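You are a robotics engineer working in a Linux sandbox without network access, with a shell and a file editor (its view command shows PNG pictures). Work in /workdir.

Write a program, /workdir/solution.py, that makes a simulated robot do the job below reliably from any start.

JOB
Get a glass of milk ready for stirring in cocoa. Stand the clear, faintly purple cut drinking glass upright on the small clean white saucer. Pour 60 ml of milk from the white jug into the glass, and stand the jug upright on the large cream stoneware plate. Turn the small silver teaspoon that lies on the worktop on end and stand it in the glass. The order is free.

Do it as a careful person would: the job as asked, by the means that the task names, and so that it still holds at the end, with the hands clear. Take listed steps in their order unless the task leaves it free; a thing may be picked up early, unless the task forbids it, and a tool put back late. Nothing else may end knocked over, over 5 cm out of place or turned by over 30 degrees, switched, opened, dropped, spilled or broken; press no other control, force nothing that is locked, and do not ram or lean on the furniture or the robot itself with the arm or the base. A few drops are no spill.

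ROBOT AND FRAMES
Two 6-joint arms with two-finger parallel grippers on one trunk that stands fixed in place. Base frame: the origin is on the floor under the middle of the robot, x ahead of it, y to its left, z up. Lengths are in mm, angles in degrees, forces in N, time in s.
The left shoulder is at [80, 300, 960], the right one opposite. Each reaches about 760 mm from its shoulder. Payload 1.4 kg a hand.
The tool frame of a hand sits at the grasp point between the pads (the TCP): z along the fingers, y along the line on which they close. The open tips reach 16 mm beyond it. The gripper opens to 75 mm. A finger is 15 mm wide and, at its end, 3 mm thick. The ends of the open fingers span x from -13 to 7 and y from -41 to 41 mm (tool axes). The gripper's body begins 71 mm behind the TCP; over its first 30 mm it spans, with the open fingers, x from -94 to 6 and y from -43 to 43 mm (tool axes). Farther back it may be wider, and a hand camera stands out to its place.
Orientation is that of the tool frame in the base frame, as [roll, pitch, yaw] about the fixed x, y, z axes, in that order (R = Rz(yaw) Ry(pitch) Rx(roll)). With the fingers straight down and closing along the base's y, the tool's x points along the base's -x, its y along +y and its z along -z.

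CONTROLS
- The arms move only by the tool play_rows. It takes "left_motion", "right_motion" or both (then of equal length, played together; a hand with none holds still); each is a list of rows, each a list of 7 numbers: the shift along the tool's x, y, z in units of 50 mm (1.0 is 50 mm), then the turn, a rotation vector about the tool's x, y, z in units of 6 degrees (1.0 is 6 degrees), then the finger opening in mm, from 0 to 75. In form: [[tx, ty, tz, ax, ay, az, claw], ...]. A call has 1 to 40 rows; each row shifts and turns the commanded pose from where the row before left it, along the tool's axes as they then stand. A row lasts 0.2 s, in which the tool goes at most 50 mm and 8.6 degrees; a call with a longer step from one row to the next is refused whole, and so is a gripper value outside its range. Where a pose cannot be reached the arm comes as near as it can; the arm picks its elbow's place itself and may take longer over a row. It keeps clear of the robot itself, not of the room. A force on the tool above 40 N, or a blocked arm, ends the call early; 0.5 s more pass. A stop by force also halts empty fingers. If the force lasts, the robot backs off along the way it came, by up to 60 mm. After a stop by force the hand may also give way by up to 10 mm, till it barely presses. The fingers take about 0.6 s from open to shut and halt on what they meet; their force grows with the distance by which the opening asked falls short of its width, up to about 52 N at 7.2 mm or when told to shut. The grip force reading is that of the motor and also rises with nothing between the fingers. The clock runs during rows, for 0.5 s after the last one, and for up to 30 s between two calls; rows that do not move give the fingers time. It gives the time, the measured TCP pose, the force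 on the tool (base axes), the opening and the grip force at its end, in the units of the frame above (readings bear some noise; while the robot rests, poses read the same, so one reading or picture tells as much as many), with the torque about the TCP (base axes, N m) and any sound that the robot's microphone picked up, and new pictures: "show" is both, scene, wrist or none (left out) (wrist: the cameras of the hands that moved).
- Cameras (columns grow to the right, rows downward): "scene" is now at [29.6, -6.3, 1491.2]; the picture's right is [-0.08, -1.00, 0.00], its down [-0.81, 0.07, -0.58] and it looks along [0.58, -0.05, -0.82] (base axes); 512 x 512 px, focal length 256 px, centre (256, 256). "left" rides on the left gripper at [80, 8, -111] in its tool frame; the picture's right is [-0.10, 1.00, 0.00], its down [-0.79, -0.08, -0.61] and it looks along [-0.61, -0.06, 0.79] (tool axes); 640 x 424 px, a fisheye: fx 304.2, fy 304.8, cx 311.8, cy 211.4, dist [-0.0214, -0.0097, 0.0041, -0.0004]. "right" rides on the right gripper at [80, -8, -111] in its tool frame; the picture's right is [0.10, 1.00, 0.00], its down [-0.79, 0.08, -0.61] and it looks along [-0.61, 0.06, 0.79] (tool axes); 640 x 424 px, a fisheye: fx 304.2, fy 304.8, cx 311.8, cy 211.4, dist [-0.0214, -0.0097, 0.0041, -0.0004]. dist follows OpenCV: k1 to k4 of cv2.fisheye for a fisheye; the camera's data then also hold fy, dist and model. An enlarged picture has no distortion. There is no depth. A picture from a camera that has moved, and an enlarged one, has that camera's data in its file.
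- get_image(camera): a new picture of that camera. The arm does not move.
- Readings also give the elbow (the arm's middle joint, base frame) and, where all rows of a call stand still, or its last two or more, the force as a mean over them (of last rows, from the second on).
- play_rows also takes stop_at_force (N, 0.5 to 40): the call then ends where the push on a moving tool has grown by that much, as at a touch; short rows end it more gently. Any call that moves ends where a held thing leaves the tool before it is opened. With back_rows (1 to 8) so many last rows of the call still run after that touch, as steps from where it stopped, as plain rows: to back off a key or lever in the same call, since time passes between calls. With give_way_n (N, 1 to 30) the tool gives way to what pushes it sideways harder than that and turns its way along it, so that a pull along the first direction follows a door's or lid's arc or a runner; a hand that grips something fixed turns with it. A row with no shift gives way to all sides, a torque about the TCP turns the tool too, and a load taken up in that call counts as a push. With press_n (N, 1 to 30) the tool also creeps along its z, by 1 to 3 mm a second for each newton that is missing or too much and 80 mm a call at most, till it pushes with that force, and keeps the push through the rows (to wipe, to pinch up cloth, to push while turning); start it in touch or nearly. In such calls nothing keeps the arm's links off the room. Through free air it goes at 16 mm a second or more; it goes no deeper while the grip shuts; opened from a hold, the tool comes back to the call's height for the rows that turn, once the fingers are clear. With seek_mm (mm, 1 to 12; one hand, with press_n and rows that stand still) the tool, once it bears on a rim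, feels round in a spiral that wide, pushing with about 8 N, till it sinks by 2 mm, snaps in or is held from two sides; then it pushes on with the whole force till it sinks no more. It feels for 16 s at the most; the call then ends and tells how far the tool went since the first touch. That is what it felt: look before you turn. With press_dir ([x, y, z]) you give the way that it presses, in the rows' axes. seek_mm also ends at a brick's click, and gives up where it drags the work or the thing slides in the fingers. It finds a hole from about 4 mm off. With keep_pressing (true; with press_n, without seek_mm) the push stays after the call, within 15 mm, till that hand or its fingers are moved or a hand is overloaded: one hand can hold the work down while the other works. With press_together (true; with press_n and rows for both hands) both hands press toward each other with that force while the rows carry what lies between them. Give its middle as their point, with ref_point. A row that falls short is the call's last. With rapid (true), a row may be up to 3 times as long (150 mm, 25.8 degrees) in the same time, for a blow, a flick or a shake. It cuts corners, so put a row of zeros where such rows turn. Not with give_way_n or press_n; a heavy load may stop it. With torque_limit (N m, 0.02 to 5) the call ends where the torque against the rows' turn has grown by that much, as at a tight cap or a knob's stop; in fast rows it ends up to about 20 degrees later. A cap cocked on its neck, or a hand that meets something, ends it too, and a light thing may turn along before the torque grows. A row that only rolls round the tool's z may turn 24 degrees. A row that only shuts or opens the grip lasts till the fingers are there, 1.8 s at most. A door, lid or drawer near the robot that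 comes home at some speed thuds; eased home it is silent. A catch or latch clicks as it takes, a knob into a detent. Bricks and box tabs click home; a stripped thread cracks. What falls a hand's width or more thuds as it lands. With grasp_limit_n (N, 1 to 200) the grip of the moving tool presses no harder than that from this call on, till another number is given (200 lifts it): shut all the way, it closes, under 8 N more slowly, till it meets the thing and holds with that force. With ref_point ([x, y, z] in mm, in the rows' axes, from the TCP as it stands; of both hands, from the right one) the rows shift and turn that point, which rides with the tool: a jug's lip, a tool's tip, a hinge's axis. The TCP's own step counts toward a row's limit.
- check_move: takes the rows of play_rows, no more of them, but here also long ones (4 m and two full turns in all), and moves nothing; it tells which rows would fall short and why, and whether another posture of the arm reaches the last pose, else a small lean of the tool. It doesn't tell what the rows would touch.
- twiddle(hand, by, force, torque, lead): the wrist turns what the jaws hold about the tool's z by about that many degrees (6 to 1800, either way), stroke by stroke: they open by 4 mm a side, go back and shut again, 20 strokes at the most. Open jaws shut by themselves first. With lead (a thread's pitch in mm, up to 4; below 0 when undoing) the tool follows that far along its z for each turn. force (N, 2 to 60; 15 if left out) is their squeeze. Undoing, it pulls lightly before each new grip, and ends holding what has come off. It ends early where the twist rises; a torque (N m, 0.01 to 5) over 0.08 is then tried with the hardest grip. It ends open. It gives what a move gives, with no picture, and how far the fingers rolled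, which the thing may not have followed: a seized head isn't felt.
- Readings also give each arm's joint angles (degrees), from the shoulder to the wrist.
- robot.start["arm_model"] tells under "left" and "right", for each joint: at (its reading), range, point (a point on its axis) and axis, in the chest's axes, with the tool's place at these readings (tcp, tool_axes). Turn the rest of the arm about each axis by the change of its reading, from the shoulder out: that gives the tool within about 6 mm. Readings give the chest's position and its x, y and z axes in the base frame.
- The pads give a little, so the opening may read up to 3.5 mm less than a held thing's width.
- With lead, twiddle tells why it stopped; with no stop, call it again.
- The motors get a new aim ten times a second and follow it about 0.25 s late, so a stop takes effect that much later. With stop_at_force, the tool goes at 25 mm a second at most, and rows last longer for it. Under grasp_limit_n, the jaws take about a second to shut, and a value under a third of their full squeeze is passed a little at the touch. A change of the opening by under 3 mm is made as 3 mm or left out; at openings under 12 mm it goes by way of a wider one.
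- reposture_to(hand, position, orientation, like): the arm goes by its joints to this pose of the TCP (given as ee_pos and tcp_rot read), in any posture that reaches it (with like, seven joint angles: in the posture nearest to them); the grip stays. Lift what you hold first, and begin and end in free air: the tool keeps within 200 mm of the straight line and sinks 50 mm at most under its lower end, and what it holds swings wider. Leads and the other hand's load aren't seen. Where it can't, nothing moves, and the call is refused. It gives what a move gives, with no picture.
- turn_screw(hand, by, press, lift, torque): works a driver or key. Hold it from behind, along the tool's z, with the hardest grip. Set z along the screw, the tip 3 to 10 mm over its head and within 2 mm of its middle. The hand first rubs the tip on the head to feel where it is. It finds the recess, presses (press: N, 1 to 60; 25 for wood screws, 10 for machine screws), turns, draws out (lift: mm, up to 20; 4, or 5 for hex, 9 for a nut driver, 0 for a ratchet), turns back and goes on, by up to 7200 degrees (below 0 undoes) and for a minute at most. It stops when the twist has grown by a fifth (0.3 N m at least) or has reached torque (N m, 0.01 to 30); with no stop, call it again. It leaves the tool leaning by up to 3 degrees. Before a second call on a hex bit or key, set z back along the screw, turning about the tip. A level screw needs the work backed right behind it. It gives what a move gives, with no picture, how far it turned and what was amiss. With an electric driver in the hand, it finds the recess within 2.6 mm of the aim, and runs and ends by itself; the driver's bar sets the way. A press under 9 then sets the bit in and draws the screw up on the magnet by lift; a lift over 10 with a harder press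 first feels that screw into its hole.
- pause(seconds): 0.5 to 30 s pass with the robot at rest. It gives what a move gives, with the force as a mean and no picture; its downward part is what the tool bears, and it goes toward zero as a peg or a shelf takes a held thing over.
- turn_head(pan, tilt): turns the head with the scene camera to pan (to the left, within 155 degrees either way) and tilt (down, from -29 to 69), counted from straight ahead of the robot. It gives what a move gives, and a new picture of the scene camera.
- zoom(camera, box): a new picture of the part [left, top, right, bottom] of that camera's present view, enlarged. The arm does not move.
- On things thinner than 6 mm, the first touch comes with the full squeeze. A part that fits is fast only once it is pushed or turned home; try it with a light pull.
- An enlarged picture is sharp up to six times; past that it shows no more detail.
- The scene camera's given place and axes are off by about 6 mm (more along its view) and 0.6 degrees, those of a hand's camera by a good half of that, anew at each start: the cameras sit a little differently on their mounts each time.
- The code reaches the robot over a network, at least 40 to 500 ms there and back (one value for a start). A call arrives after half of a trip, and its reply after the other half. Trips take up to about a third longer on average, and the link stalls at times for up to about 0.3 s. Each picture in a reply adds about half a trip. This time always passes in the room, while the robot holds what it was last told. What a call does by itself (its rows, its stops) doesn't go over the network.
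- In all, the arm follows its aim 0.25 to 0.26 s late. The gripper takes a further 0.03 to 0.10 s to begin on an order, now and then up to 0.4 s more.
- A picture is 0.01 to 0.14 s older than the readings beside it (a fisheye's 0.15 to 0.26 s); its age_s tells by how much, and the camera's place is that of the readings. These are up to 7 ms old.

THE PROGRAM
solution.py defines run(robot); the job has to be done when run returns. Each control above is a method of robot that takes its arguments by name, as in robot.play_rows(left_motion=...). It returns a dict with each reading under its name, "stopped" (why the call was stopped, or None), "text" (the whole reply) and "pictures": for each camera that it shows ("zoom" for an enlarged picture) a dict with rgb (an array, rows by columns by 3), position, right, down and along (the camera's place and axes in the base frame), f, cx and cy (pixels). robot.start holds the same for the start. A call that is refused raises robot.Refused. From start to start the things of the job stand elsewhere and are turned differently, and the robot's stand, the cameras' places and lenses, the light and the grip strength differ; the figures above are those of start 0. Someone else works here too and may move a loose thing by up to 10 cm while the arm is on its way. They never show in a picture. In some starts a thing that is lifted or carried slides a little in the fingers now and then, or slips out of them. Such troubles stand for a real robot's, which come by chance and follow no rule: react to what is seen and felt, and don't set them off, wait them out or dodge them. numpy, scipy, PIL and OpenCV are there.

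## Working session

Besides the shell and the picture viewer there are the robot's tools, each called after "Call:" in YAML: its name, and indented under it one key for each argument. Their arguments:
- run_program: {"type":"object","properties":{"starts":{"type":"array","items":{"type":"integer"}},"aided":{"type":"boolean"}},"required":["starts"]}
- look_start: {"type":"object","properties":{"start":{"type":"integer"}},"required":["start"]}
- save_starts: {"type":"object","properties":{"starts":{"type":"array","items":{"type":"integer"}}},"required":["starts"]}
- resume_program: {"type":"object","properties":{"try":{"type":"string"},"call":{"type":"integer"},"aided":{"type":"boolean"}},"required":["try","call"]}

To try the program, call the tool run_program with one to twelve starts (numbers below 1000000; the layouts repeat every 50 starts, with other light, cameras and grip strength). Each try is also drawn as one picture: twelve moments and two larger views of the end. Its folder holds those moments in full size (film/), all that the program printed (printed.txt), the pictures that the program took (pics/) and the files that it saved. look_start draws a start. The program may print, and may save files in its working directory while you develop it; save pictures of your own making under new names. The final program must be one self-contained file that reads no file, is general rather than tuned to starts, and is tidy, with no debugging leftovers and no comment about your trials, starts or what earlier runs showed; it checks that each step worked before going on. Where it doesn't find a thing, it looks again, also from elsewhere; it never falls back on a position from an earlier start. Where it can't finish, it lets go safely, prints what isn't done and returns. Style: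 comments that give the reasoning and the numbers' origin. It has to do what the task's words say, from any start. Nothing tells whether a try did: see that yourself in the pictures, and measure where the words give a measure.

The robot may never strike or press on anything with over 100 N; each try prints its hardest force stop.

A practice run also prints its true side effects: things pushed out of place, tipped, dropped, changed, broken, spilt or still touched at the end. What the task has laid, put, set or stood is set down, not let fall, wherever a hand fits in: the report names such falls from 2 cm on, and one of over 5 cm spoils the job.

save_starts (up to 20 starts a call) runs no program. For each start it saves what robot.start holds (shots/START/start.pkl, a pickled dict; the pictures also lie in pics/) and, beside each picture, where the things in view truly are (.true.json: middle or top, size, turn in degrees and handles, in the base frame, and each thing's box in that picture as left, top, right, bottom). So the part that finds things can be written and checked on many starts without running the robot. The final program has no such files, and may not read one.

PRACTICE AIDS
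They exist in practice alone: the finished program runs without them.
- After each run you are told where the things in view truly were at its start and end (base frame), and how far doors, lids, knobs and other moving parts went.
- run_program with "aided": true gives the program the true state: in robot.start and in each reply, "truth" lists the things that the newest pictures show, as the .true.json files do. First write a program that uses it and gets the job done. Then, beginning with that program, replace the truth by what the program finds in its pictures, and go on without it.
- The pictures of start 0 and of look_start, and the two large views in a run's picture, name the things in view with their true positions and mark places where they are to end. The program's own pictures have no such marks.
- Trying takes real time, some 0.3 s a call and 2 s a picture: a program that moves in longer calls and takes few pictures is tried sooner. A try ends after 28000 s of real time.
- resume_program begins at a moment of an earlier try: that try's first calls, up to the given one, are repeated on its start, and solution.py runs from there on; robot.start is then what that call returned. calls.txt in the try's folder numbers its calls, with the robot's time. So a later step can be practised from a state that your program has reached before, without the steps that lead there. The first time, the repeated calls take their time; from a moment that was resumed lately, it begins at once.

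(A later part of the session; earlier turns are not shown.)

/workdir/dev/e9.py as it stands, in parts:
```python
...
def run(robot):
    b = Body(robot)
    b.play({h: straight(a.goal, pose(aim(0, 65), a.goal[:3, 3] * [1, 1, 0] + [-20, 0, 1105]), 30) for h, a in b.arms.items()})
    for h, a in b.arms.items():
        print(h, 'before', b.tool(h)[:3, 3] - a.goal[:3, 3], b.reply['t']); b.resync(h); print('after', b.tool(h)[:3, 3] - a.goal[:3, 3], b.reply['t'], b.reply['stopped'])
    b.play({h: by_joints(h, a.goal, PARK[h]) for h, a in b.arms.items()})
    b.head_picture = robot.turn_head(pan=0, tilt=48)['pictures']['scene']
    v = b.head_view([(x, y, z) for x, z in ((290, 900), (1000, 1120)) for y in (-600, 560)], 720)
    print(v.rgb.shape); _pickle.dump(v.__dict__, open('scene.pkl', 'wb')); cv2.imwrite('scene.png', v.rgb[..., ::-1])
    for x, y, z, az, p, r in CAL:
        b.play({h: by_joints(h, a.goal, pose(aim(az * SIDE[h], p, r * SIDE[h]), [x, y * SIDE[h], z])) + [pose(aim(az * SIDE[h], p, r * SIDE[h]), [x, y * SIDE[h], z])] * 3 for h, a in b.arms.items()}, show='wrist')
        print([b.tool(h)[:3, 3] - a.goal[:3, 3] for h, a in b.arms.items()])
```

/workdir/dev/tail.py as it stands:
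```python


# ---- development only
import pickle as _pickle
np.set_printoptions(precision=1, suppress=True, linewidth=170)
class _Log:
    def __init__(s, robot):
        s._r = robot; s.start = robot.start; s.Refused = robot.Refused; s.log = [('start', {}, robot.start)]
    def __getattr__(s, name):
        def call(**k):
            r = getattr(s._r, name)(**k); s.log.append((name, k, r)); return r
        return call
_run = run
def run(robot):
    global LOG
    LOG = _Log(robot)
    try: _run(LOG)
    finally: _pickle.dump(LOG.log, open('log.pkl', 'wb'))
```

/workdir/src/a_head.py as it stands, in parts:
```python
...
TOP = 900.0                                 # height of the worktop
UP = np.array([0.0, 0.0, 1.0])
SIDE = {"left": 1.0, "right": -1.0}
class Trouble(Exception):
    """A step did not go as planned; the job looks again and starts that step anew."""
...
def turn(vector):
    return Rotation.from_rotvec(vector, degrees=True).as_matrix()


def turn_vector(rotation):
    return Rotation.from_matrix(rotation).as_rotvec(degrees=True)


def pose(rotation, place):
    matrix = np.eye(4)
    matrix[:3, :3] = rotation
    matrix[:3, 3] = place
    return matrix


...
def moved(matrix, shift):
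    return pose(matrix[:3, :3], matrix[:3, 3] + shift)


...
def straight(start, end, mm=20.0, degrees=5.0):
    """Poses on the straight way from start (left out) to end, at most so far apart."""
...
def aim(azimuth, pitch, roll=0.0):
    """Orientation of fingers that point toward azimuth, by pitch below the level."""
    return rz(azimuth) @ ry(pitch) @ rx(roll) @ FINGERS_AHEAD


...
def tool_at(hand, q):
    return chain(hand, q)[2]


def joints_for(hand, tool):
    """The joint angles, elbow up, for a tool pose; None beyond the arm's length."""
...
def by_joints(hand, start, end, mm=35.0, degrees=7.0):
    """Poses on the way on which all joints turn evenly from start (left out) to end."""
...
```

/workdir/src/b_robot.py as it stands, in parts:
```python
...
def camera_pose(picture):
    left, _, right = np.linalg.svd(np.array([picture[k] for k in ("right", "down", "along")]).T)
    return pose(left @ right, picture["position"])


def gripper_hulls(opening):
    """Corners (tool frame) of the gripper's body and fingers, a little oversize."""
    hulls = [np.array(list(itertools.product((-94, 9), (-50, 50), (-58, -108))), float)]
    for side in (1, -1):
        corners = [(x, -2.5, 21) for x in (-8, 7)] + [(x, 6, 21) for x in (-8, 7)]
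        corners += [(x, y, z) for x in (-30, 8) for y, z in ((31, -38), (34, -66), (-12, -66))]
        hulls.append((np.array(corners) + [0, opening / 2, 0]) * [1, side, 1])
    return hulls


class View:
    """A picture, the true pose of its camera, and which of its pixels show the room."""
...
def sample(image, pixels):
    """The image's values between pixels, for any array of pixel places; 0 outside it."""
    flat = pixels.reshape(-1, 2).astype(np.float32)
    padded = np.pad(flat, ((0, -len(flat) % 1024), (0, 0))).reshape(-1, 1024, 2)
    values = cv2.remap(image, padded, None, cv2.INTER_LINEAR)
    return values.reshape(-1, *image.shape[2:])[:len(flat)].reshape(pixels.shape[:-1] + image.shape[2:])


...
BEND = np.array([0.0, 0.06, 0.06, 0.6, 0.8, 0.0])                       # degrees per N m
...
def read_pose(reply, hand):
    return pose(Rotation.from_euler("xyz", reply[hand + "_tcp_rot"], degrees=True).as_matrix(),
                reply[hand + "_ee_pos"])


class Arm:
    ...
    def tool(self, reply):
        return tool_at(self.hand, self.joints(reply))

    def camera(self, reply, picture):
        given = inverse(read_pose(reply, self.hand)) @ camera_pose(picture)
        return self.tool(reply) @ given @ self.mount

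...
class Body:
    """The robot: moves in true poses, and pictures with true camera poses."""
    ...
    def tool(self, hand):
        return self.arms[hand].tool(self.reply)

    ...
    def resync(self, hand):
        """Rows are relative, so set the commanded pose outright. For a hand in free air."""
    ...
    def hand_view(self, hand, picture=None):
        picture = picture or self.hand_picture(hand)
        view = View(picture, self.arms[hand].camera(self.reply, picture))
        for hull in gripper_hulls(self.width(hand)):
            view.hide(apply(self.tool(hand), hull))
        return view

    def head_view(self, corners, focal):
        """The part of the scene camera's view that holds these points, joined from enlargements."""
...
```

Call:
run_program:
  starts: [23,28]
  aided: true

```text
start 23: the program ran to its end; ended at 44 s after 21 calls; force stops 0; side effects: none; picture: runs/014_start23/film.png
truly, at the start (base frame, mm): drinking glass middle [562.0, 268.0, 955.0], turned 18.0 degrees; saucer middle [615.0, 44.0, 910.0], turned -73.0 degrees; milk jug middle [570.0, -108.0, 950.0], turned -90.0 degrees; large stoneware plate middle [530.0, -330.0, 912.0], turned -90.0 degrees; teaspoon middle [440.0, 331.0, 907.0], turned 50.0 degrees; purple glass top [562.0, 268.0, 908.0], turned 18.0 degrees; dish brush middle [480.0, 650.0, 920.0], turned -90.0 degrees; notepad middle [697.0, -220.0, 904.0], turned -90.0 degrees; left crockery cupboard door middle [427.0, 393.0, 506.0], turned to 0.0 degrees (shut 0.0, open 108.0); mug middle [705.0, 232.0, 947.0], turned -115.0 degrees; mug middle [725.0, -390.0, 947.0], turned -120.0 degrees; side plate middle [742.0, 410.0, 910.0], turned -90.0 degrees
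truly, at the end (base frame, mm): drinking glass middle [562.0, 268.0, 955.0], turned 18.0 degrees; saucer middle [615.0, 44.0, 910.0], turned -73.0 degrees; milk jug middle [570.0, -108.0, 950.0], turned -90.0 degrees; large stoneware plate middle [530.0, -330.0, 912.0], turned -90.0 degrees; teaspoon middle [440.0, 331.0, 907.0], turned 50.0 degrees; purple glass top [562.0, 268.0, 908.0], turned 18.0 degrees; mug middle [705.0, 232.0, 947.0], turned -115.0 degrees; notepad middle [697.0, -220.0, 904.0], turned -90.0 degrees; mug middle [725.0, -390.0, 947.0], turned -120.0 degrees; side plate middle [742.0, 410.0, 910.0], turned -90.0 degrees; dish brush middle [480.0, 650.0, 920.0], turned -90.0 degrees; kettle switch middle [863.0, -402.0, 938.0], turned to 0.0 degrees (shut 0.0, open 14.0)
truly, parts that move: left crockery cupboard door turns from 0 (shut) to 108 (open) degrees: 0 at the start, 0 to 0 on the way, 0 at the end; kitchen scale tare button slides from 0 (shut) to 2 (open) mm: -0 at the start, -0 to -0 on the way, -0 at the end; kettle switch turns from 0 (shut) to 14 (open) degrees: 0 at the start, 0 to 0 on the way, 0 at the end; kettle lid turns from 0 (shut) to 82 (open) degrees: -0 at the start, -0 to -0 on the way, -0 at the end; wall cupboard light button slides from 0 (shut) to 2 (open) mm: -0 at the start, -0 to -0 on the way, -0 at the end
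left before [-0.3  0.7  1.8] 2.2
after [-0.7  0.1  2.6] 3.0 None
right before [-0.5 -1.1  1.2] 3.0
after [-1.  -0.5  1.3] 3.9 None
(614, 1362, 3)
[array([-0.7,  1. , -0.1]), array([ 0.7, -1.7,  0.1])]
[array([-1.1,  0.6, -0.2]), array([-1.2,  0.1, -0.1])]
[array([ 0.7, -0.4, -3.9]), array([ 0.8, -0.6, -4.5])]
[array([-0.9,  0.4,  1.2]), array([-1.5, -0.3,  0.7])]
[array([ 0.1, -0.1, -3.3]), array([-0.1,  0.2, -2.5])]
[array([-0.9, -0.2,  0.5]), array([-0.5, -0.2,  0.2])]
[array([-1. , -2.3, -1. ]), array([ 0.2,  2.1, -0.3])]
[array([-2.5, -0.6, -1.6]), array([-1.6,  0.2, -1. ])]
[array([-2.1,  0.1,  0.9]), array([-2.4, -0.2,  0.1])]
[array([-0.7,  0.8, -0.8]), array([-0.4, -0. ,  0.4])]

start 28: the program crashed; ended at 3 s after 3 calls; force stops 0; side effects: none; picture: runs/014_start28/film.png
truly, at the start (base frame, mm): drinking glass middle [350.0, 293.0, 955.0], turned -74.0 degrees; saucer middle [469.0, 54.0, 910.0], turned 89.0 degrees; milk jug middle [462.0, -80.0, 950.0], turned 162.0 degrees; large stoneware plate middle [430.0, -330.0, 912.0], turned -90.0 degrees; teaspoon middle [322.0, 89.0, 907.0], turned 70.0 degrees; purple glass top [350.0, 293.0, 908.0], turned -74.0 degrees; mug middle [605.0, 232.0, 947.0], turned -115.0 degrees; dish brush middle [380.0, 650.0, 920.0], turned -90.0 degrees; side plate middle [642.0, 410.0, 910.0], turned -90.0 degrees; kitchen scale tare button middle [569.0, -650.0, 919.0], slid to -0.0 (shut 0.0, open 2.0); mug middle [625.0, -390.0, 947.0], turned -120.0 degrees
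truly, at the end (base frame, mm): drinking glass middle [350.0, 293.0, 955.0], turned -74.0 degrees; saucer middle [469.0, 54.0, 910.0], turned 89.0 degrees; milk jug middle [462.0, -80.0, 950.0], turned 162.0 degrees; large stoneware plate middle [430.0, -330.0, 912.0], turned -90.0 degrees; teaspoon middle [322.0, 89.0, 907.0], turned 70.0 degrees; purple glass top [350.0, 293.0, 908.0], turned -74.0 degrees; mug middle [605.0, 232.0, 947.0], turned -115.0 degrees; dish brush middle [380.0, 650.0, 920.0], turned -90.0 degrees; kitchen scale tare button middle [569.0, -650.0, 919.0], slid to -0.0 (shut 0.0, open 2.0); side plate middle [642.0, 410.0, 910.0], turned -90.0 degrees; mug middle [625.0, -390.0, 947.0], turned -120.0 degrees
truly, parts that move: kitchen scale tare button slides from 0 (shut) to 2 (open) mm: -0 at the start, -0 to -0 on the way, -0 at the end
left before [  6.4   0.9 -27.2] 1.5
after [-1.9 -0.5 -2.3] 2.4 None
right before [  9.6   0.3 -38.4] 2.4
Traceback (most recent call last):
  File "solution.py", line 446, in run
    try: _run(LOG)
         ~~~~^^^^^
  File "solution.py", line 422, in run
    print(h, 'before', b.tool(h)[:3, 3] - a.goal[:3, 3], b.reply['t']); b.resync(h); print('after', b.tool(h)[:3, 3] - a.goal[:3, 3], b.reply['t'], b.reply['stopped'])
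                                                                        ~~~~~~~~^^^
  File "solution.py", line 376, in resync
    self.reply = self.robot.reposture_to(
                 ~~~~~~~~~~~~~~~~~~~~~~~^
  File "solution.py", line 440, in call
    r = getattr(s._r, name)(**k); s.log.append((name, k, r)); return r
Refused: it found no way there; nothing moved
```

```bash
cd /workdir; python - <<'EOF'
import pickle,numpy as np,solution as S
L=pickle.load(open('runs/014_start28/log.pkl','rb'))
for n,k,r in L:
    print(n,r['left_joint angles'],r['right_joint angles'],r['left_ee_pos'],r['right_ee_pos'],r['right_tcp_rot'],[l for l in r['text'].split('\n') if ':' not in l[:22]][:3])
    for h in S.SIDE: print('   ',S.joints_for(h,S.read_pose(r,h)))
print(np.array(L[1][1]['right_motion']).round(2))
for i in range(40):
    s=pickle.load(open(f'shots/{i}/start.pkl','rb'))
    if s['right_ee_pos'][2]>1000: print(i,s['left_joint angles'],s['right_joint angles'])
print(s['arm_model']['left'])
EOF
```

```text
start [0.0, 4.9, 0.0, 87.5, 87.6, 89.6, -0.2] [-36.2, 1.4, 0.0, 90.8, 87.6, 90.5, -35.8] [305.8, 298.9, 1032.7] [236.6, -462.9, 1034.5] [-179.5, -0.1, 179.6] []
    [-0.   4.9 87.4 87.7 -0.4  0.2]
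    [-36.2   1.4  90.7  87.6  -0.5 -35.8]
play_rows [0.0, -10.2, 0.0, 90.0, 82.9, 89.9, 0.0] [-43.0, -6.9, 0.0, 89.4, 87.6, 81.7, -42.2] [293.2, 299.8, 1080.0] [226.6, -462.7, 1068.6] [-179.4, 12.8, 180.0] ['right hand out of reach, approached as far as the arm can: row 4 (row 4: joint 4 at its end (1 is at the shoulder); short by 15.0 mm and 4.0 degrees)', "left joints allow a turn about the tool's z of: [130.0, -120.0]", "right joints allow a turn about the tool's z of: [140.0, -70.0]"]
    [  0.  -10.2  89.9  83.   -0.1   0. ]
    [-43.   -6.9  89.4  87.6   8.2 -42.2]
reposture_to [0.5, -16.8, 0.0, 90.0, 81.2, 90.3, 0.5] [-43.0, -6.9, 0.0, 89.4, 87.6, 81.7, -42.2] [285.3, 298.4, 1105.1] [226.6, -462.8, 1068.6] [-179.4, 12.8, 179.9] []
    [ -0.6 -16.8  90.   81.1   0.3  -0.5]
    [-43.   -6.9  89.4  87.6   8.2 -42.1]
[[ 0.1 -0.  -0.3  0.  -0.8 -0.  75. ]
 [ 0.1  0.  -0.2 -0.  -0.7 -0.  75. ]
 [ 0.  -0.  -0.2  0.  -0.7 -0.  75. ]
 [ 0.  -0.  -0.2  0.  -0.7 -0.  75. ]
 [-0.  -0.  -0.2  0.  -0.7 -0.  75. ]
 [-0.   0.  -0.2  0.  -0.7 -0.  75. ]]
1 [-46.4, 4.4, 0.0, 87.5, 87.3, 90.7, -46.3] [-36.2, 1.4, 0.0, 90.8, 87.7, 90.4, -35.9]
5 [0.2, 4.8, 0.0, 87.4, 87.6, 90.4, -0.2] [-36.2, 1.4, 0.0, 90.8, 87.6, 90.4, -35.9]
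14 [0.3, 5.0, 0.0, 87.5, 88.3, 89.7, -0.3] [-36.2, 1.3, 0.0, 90.8, 87.7, 90.5, -35.9]
15 [-0.3, 4.8, 0.0, 87.4, 87.7, 90.3, -0.3] [-36.2, 1.4, 0.0, 90.8, 87.6, 90.5, -35.9]
25 [-48.6, 4.2, 0.0, 87.6, 87.3, 90.7, -48.5] [-36.2, 1.3, 0.0, 90.7, 87.5, 90.7, -35.9]
28 [0.0, 4.9, 0.0, 87.5, 87.6, 89.6, -0.2] [-36.2, 1.4, 0.0, 90.8, 87.6, 90.5, -35.8]
36 [-44.7, 4.6, 0.0, 87.8, 87.1, 90.6, -44.5] [-36.2, 1.5, 0.0, 90.8, 88.1, 89.5, -35.7]
38 [0.3, 4.8, 0.0, 87.5, 88.0, 89.7, -0.4] [-36.2, 1.5, 0.0, 90.8, 87.8, 90.3, -35.9]
{'at': [0.22, 7.59, 0.0, 117.7, 55.42, 89.65, -0.28], 'range': [[-148.0, 173.0], [-88.0, 118.0], [0.0, 0.0], [2.0, 175.0], [-88.0, 88.0], [2.0, 178.0], [-118.0, 118.0]], 'point': [[60.0, 300.0, -40.9], [80.0, 299.9, 0.0], [80.0, 299.9, 0.0], [114.9, 299.8, 261.7], [349.5, 298.9, 169.1], [388.1, 298.8, 94.6], [348.2, 298.7, 59.8]], 'axis': [[0.0, 0.0, -1.0], [0.0038, 1.0, 0.0], [0.0, 0.0, 0.0], [0.0038, 1.0, 0.0], [0.0038, 1.0, 0.0], [0.9999, -0.0038, -0.0124], [0.0124, 0.0061, 0.9999]], 'slides': [False, False, False, False, False, False, False], 'tcp': [302.5, 298.3, -70.6], 'tool_axes': [[-0.9999, 0.0086, 0.0123], [0.0086, 0.9999, -0.0062], [-0.0124, -0.0061, -0.9999]]}
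```

```bash
cd /workdir/src; cat > c_calibrate.py <<'EOF'


# ------------------------------------------------------------------------------------------------
# Calibration
# ------------------------------------------------------------------------------------------------
# The joints' readings are off by degrees, which is 10 to 20 mm at the fingers, while the glass leaves
# the open fingers 4 mm a side. So both hands photograph the back of the worktop from many postures,
# and the joint offsets and camera mounts are sought under which all rays to a detail meet in a point.

def details(view, scale):
    """SIFT details of a view: their rays (camera frame) and descriptors.

    The view is first redrawn upright over azimuth and elevation, at scale pixels a radian, so that
    a detail looks alike however the camera is rolled.
    """
    def rays(columns, rows):
        azimuth, elevation = 1.7 - columns / scale, 0.6 - rows / scale
        return np.stack([np.cos(elevation) * np.cos(azimuth), np.cos(elevation) * np.sin(azimuth),
                         np.sin(elevation)], -1)

    pixels = view.pixels(view.eye + rays(*np.meshgrid(np.arange(3.4 * scale), np.arange(1.9 * scale))))
    clear = cv2.erode(sample(view.clear, pixels), np.ones((13, 13), np.uint8))
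    left, top, width, height = cv2.boundingRect(clear)
    part = np.s_[top:top + height, left:left + width]
    grey = cv2.remap(cv2.cvtColor(view.rgb, cv2.COLOR_RGB2GRAY), pixels[part].astype(np.float32), None,
                     cv2.INTER_CUBIC)
    sift = cv2.SIFT_create(2500, contrastThreshold=0.02)
    spots = {spot.pt: cv2.KeyPoint(*spot.pt, spot.size, 0, spot.response, spot.octave)
             for spot in sift.detect(grey, clear[part])}
    if len(spots) < 30:
        return np.zeros((0, 3)), np.zeros((0, 128), np.float32)
    spots, descriptors = sift.compute(grey, list(spots.values()))
    places = np.array([spot.pt for spot in spots]) + [left, top] - 0.25     # OpenCV's SIFT bias
    return (rays(*places.T) @ view.camera[:3, :3],
            np.sqrt(descriptors / descriptors.sum(1, keepdims=True)))


def pair_up(first, second):
    """Numbers of the details that two views share, checked against their epipolar geometry."""
    if min(len(first[0]), len(second[0])) == 0:
        return []
    likeness = first[1] @ second[1].T
    own, other = np.arange(len(likeness)), likeness.argmax(1)
    best, mutual = likeness[own, other], likeness.argmax(0)[other] == own
    likeness[own, other] = 0
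    distinct = mutual & (1 - best < 0.78 ** 2 * (1 - likeness.max(1)))      # Lowe's ratio test
    own, other = own[distinct], other[distinct]
    if len(own) < 20:
        return []
    a, b = first[0][own], second[0][other]
    _, fits = cv2.findEssentialMat(a[:, :2] / a[:, 2:], b[:, :2] / b[:, 2:], np.eye(3), cv2.RANSAC,
                                   0.999, 0.004)
    if fits is None or fits.sum() < 16:
        return []
    return list(zip(own[fits.ravel() > 0], other[fits.ravel() > 0]))


def sightings(found):
    """For all details seen at least three times: the view's number, the detail's, and the ray."""
    parent = {}

    def root(node):
        while parent.setdefault(node, node) != node:
            node = parent[node]
        return node

    for i, j in itertools.combinations(range(len(found)), 2):
        for a, b in pair_up(found[i], found[j]):
            parent[root((j, b))] = root((i, a))
    tracks = {}
    for node in list(parent):
        tracks.setdefault(root(node), []).append(node)
    tracks = [track for track in tracks.values() if len({i for i, _ in track}) == len(track) >= 3]
    if len(tracks) < 100:
        raise Trouble("the cameras share too few details for a calibration")
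    seen = [(i, number, found[i][0][a]) for number, track in enumerate(tracks) for i, a in track]
    return tuple(np.array(column) for column in zip(*seen))


def adjust(cameras_for, spread, which, detail, rays):
    """Bundle adjustment of the unknowns of cameras_for, whose prior is 0 with this spread.

    Each camera may also deviate by the joints' play (0.12 degrees, 0.6 mm). Wrong matches lose
    their weight as the tolerance shrinks. Returns the unknowns and the share of rays that fit.
    """
    count, unknowns = len(cameras_for(0 * spread)), len(spread)
    prior = 1 / np.r_[spread, np.tile([0.12] * 3 + [0.6] * 3, count)] ** 2
    state = np.zeros(len(prior))
    points = None
    for sweep in range(36):
        model = cameras_for(state[:unknowns])
        if sweep % 6 == 0:
            nudged = [cameras_for(state[:unknowns] + 0.01 * step) for step in np.eye(unknowns)]
            slopes = [np.hstack([turn_vector(other[:, :3, :3] @ model[:, :3, :3].transpose(0, 2, 1)),
                                 other[:, :3, 3] - model[:, :3, 3]]).ravel() / 0.01 for other in nudged]
            slopes = np.hstack([np.transpose(slopes), np.eye(6 * count)])
        play = state[unknowns:].reshape(-1, 6)
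        eyes = (model[:, :3, 3] + play[:, 3:])[which]
        seen = np.einsum("nij,nj->ni", (turn(play[:, :3]) @ model[:, :3, :3])[which], rays)
        if points is None:                  # begin where the rays meet the worktop or a wall behind it
            depth = np.minimum((950 - eyes[:, 0]) / np.maximum(seen[:, 0], 0.3),
                               (TOP - eyes[:, 2]) / np.minimum(seen[:, 2], -0.01))
            points = np.zeros((detail.max() + 1, 3))
            np.add.at(points, detail, (eyes + seen * depth[:, None]) / np.bincount(detail)[detail, None])
        distance = np.linalg.norm(points[detail] - eyes, axis=1)
        toward = (points[detail] - eyes) / distance[:, None]
        miss = toward - seen
        tolerance = max(0.0015, 0.08 * 0.85 ** sweep)       # radians; half a pixel in the end
        weight = 1 / (tolerance ** 2 + (miss ** 2).sum(1))
        by_point = (np.eye(3) - toward[:, :, None] * toward[:, None]) / distance[:, None, None]
        by_camera = np.concatenate([np.radians(np.cross(np.eye(3), seen[:, None])), -by_point], 2)

        def summed(index, size, a, b):
            total = np.zeros((size, a.shape[2], b.shape[2]))
            np.add.at(total, index, weight[:, None, None] * a.transpose(0, 2, 1) @ b)
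            return total

        # Normal equations, with the points eliminated (Schur complement).
        many = len(points)
        point_inverse = np.linalg.inv(summed(detail, many, by_point, by_point) + np.eye(3) / 100 ** 2)
        point_pull = summed(detail, many, by_point, miss[..., None])
        link = summed(detail * count + which, many * count, by_camera, by_point).reshape(many, -1, 3)
        reduced = link @ point_inverse
        normal = -np.tensordot(reduced, link, ([0, 2], [0, 2]))
        for k, block in enumerate(summed(which, count, by_camera, by_camera)):
            normal[6 * k:6 * k + 6, 6 * k:6 * k + 6] += block
        pull = summed(which, count, by_camera, miss[..., None]).ravel() - (reduced @ point_pull).sum(0)[:, 0]
        step = -np.linalg.solve(slopes.T @ normal @ slopes + np.diag(prior), slopes.T @ pull + prior * state)
        state += step
        points -= (point_inverse @ (point_pull + ((slopes @ step) @ link)[..., None]))[..., 0]
    return state[:unknowns], float(np.mean(np.linalg.norm(miss, axis=1) < 0.004))


def calibrate(body, head_view, shots):
    """Fit both arms and the scene camera to the shots: (hand, reply, details of its picture)."""
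    def cameras_for(unknowns):
        for arm, own in zip(body.arms.values(), unknowns[6:].reshape(2, 14)):
            arm.offset, arm.mount = own[:6], pose(turn(own[6:9]), own[9:12])
            arm.bend = BEND + np.r_[0, 0, 0, own[12:], 0]
        body.head_error = pose(turn(unknowns[:3]), unknowns[3:6])
        return np.array([camera_pose(body.head_picture) @ body.head_error]
                        + [body.arms[hand].camera(reply, reply["pictures"][hand]) for hand, reply, _ in shots])

    # The cameras' errors are as the robot's description gives them; the wrist is the looser part.
    arm_spread = [0.5, 0.7, 0.7, 2.5, 2.5, 2.5] + [0.3] * 3 + [3.0] * 3 + [0.3] * 2
    spread = np.array([0.6] * 3 + [6.0, 6.0, 10.0] + arm_spread * 2)
    seen = sightings([details(head_view, 700)] + [found for _, _, found in shots])
    unknowns, share = adjust(cameras_for, spread, *seen)
    head_view.camera[:] = cameras_for(unknowns)[0]
    for arm in body.arms.values():
        arm.goal = arm.tool(body.reply)
    if share < 0.7:
        raise Trouble("the calibration does not fit the pictures")
EOF
cat > /workdir/dev/lib.py <<'EOF'
import sys,pickle,glob,time,types,numpy as np,cv2
src=''.join(open(f).read() for f in sorted(glob.glob('/workdir/src/[a-z]_*.py')))
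open('/workdir/dev/built.py','w').write(src)
import built as S
from built import *
np.set_printoptions(precision=2,suppress=True,linewidth=170)
class Replay:
    def __init__(s,L): s.L=L; s.start=L[0][2]
def load(run):
    return pickle.load(open('/workdir/runs/'+run+'/log.pkl','rb'))
def truth(r,name):
    for t in r.get('truth',[]):
        if t['name']==name: return t
EOF
cat > /workdir/dev/tc.py <<'EOF'
from lib import *
for run in sys.argv[1:]:
    L=load(run); b=Body(Replay(L)); t0=time.time()
    b.head_picture=[r for n,k,r in L if n=='turn_head'][0]['pictures']['scene']
    hv=View.__new__(View); hv.__dict__=pickle.load(open('/workdir/runs/'+run+'/scene.pkl','rb')); hv.eye=hv.camera[:3,3]
    shots=[]
    for n,k,r in L:
        if k.get('show')=='wrist' and len(r['pictures'])==2:
            b.reply=r
            for h in SIDE: shots.append((h,r,details(b.hand_view(h,r['pictures'][h]),450)))
    t1=time.time()
    oa=S.adjust
    def adj(c,s,w,d,r):
        print('obs',np.bincount(w),d.max()); t=time.time(); o=oa(c,s,w,d,r); print('share',o[1],'t',time.time()-t,'\nhead',o[0][:6],'\n',o[0][6:].reshape(2,14)); return o
    S.adjust=adj; calibrate(b,hv,shots); S.adjust=oa; print('time',t1-t0,time.time()-t1)
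EOF
cd ../dev; python tc.py 014_start23; python - <<'EOF'
from lib import *
L=load('014_start23');b=Body(Replay(L));ims=[]
for n,k,r in L:
    if k.get('show')=='wrist':
        b.reply=r;v=b.hand_view('left',r['pictures']['left']);im=v.rgb[...,::-1].copy();im[(cv2.morphologyEx(v.clear,cv2.MORPH_GRADIENT,np.ones((3,3)))>0)]=(0,255,0);ims.append(cv2.resize(im,None,fx=.5,fy=.5,interpolation=cv2.INTER_AREA))
sc=cv2.imread('../runs/014_start23/scene.png');sc=cv2.resize(sc,(1600,721))
cv2.imwrite('../v/a.png',np.vstack([np.hstack(ims[:5]),np.hstack(ims[5:]),sc]))
EOF
```

```text
obs [ 74 105 111 112  80 214 198 176 217 224 206 163 162 186 152 162 181 229 214 228 158] 886
share 0.7649211711711712 t 1.5859394073486328 
head [-0.38 -0.07  0.21  0.93 -2.82  0.38] 
 [[-0.15 -0.55 -0.22  1.64  2.48 -2.41  0.13 -0.   -0.04 -0.19  1.85  0.13 -0.38  0.18]
 [-0.19 -0.38 -0.19  0.05  1.96 -0.47 -0.08  0.11 -0.01  2.99 -0.52 -4.41 -0.36 -0.01]]
time 9.72830605506897 27.725135326385498
```

View /workdir/v/a.png

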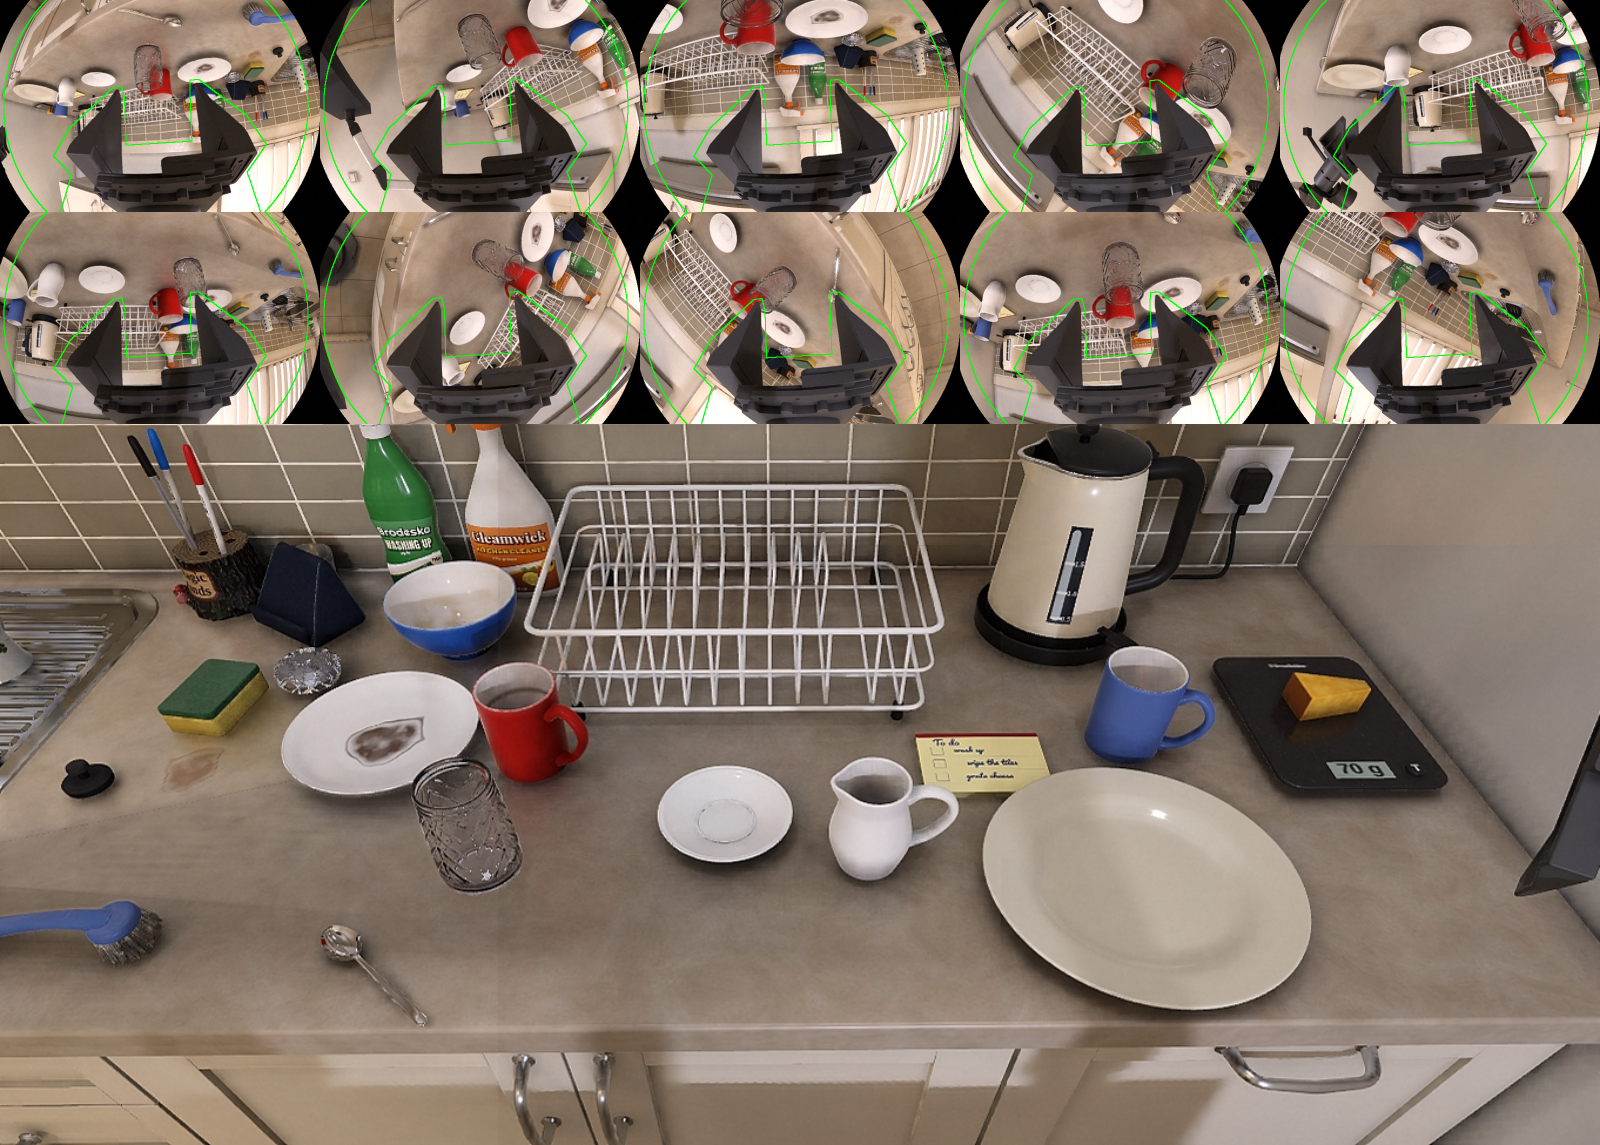

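```bash
cd /workdir/src; python - <<'EOF'
s=open('b_robot.py').read()
s=s.replace("itertools.product((-94, 9), (-50, 50), (-58, -108))","itertools.product((-94, 7), (-46, 46), (-64, -108))")
s=s.replace("[(x, -2.5, 21) for x in (-8, 7)] + [(x, 6, 21) for x in (-8, 7)]","[(x, y, 19) for x in (-8, 6) for y in (-2, 5)]")
s=s.replace("for x in (-30, 8) for y, z in ((31, -38), (34, -66), (-12, -66))","for x in (-20, 7) for y, z in ((27, -40), (30, -66), (-10, -66))")
open('b_robot.py','w').write(s)
s=open('c_calibrate.py').read()
s=s.replace("0.999, 0.004)","0.99, 0.004, 100)").replace("share < 0.7","share < 0.5")
open('c_calibrate.py','w').write(s)
s=open('../dev/e9.py').read()
s=s.replace("straight(a.goal, pose(aim(0, 65), a.goal[:3, 3] * [1, 1, 0] + [-20, 0, 1105]), 30)","by_joints(h, a.goal, tool_at(h, [joints_for(h, a.goal)[0], -10, 85, 75, 0, 0]))")
s=s.replace("print(h, 'before', b.tool(h)[:3, 3] - a.goal[:3, 3], b.reply['t']); b.resync(h); print('after', b.tool(h)[:3, 3] - a.goal[:3, 3], b.reply['t'], b.reply['stopped'])","b.resync(h)")
s=s.replace("        print([b.tool(h)[:3, 3] - a.goal[:3, 3] for h, a in b.arms.items()])\n","").replace("print(v.rgb.shape); ","")
open('../dev/e9.py','w').write(s)
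EOF
cat a_head.py b_robot.py ../dev/e9.py ../dev/tail.py > ../solution.py; cd ../dev; python - <<'EOF'
from lib import *
for i in (0,2,4,28,1):
    s=pickle.load(open(f'../shots/{i}/start.pkl','rb'))
    for h in SIDE:
        A=read_pose(s,h); w=by_joints(h,A,tool_at(h,[joints_for(h,A)[0],-10,85,75,0,0]))
        print(i,h,[tuple(int(v) for v in T[:3,3]) for T in [A]+w[1::2]+w[-1:]])
EOF
time python tc.py 014_start23
```

```text
0 left [(306, 302, 884), (335, 302, 944), (349, 301, 1011), (345, 301, 1078), (337, 301, 1111)]
0 right [(307, -299, 884), (336, -300, 945), (349, -300, 1011), (345, -301, 1078), (337, -301, 1111)]
2 left [(399, 300, 891), (398, 300, 959), (383, 301, 1024), (355, 301, 1084), (337, 301, 1111)]
2 right [(393, -300, 884), (395, -300, 953), (382, -300, 1020), (355, -300, 1083), (337, -300, 1111)]
4 left [(216, 613, 887), (219, 607, 936), (220, 596, 983), (219, 579, 1028), (216, 558, 1071), (210, 532, 1111), (210, 532, 1111)]
4 right [(303, -298, 885), (333, -298, 945), (347, -298, 1010), (344, -298, 1078), (337, -298, 1111)]
28 left [(305, 298, 1032), (321, 299, 1059), (333, 299, 1092), (337, 299, 1111)]
28 right [(236, -462, 1034), (250, -464, 1052), (264, -464, 1072), (277, -464, 1097), (283, -463, 1111)]
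1 left [(214, 511, 1034), (222, 509, 1051), (231, 507, 1069), (241, 504, 1088), (251, 500, 1111), (251, 500, 1111)]
1 right [(236, -462, 1034), (250, -463, 1052), (264, -464, 1072), (277, -464, 1097), (283, -463, 1111)]
obs [ 57 116 127 118  72 218 193 205 204 235 215 177 164 196 163 180 201 249 232 219 156] 892
share 0.7792804977008385 t 1.4528229236602783 
head [-0.32  0.05  0.25 -0.88 -1.79  0.21] 
 [[-0.17 -0.48 -0.21  1.58  2.47 -2.38  0.12  0.01 -0.03 -0.22  1.85 -0.23 -0.41  0.14]
 [-0.24 -0.28 -0.34  0.17  1.98 -0.45 -0.07  0.1  -0.02  2.96 -0.42 -4.48 -0.39  0.01]]
time 11.519433736801147 8.746824502944946
real	0m20.710s
user	0m28.830s
sys	0m1.123s
```

```bash
cd /workdir/src; python - <<'EOF'
s=open('../dev/e9.py').read()
s=s.replace("    b = Body(robot)\n","    b = Body(robot)\n    b.play({h: straight(a.goal, moved(a.goal, UP * max(0, 1000 - a.goal[2, 3])), 30) for h, a in b.arms.items()})\n")
open('../dev/e9.py','w').write(s)
EOF
cat a_head.py b_robot.py ../dev/e9.py ../dev/tail.py > ../solution.py
```

```text
(no output)
```

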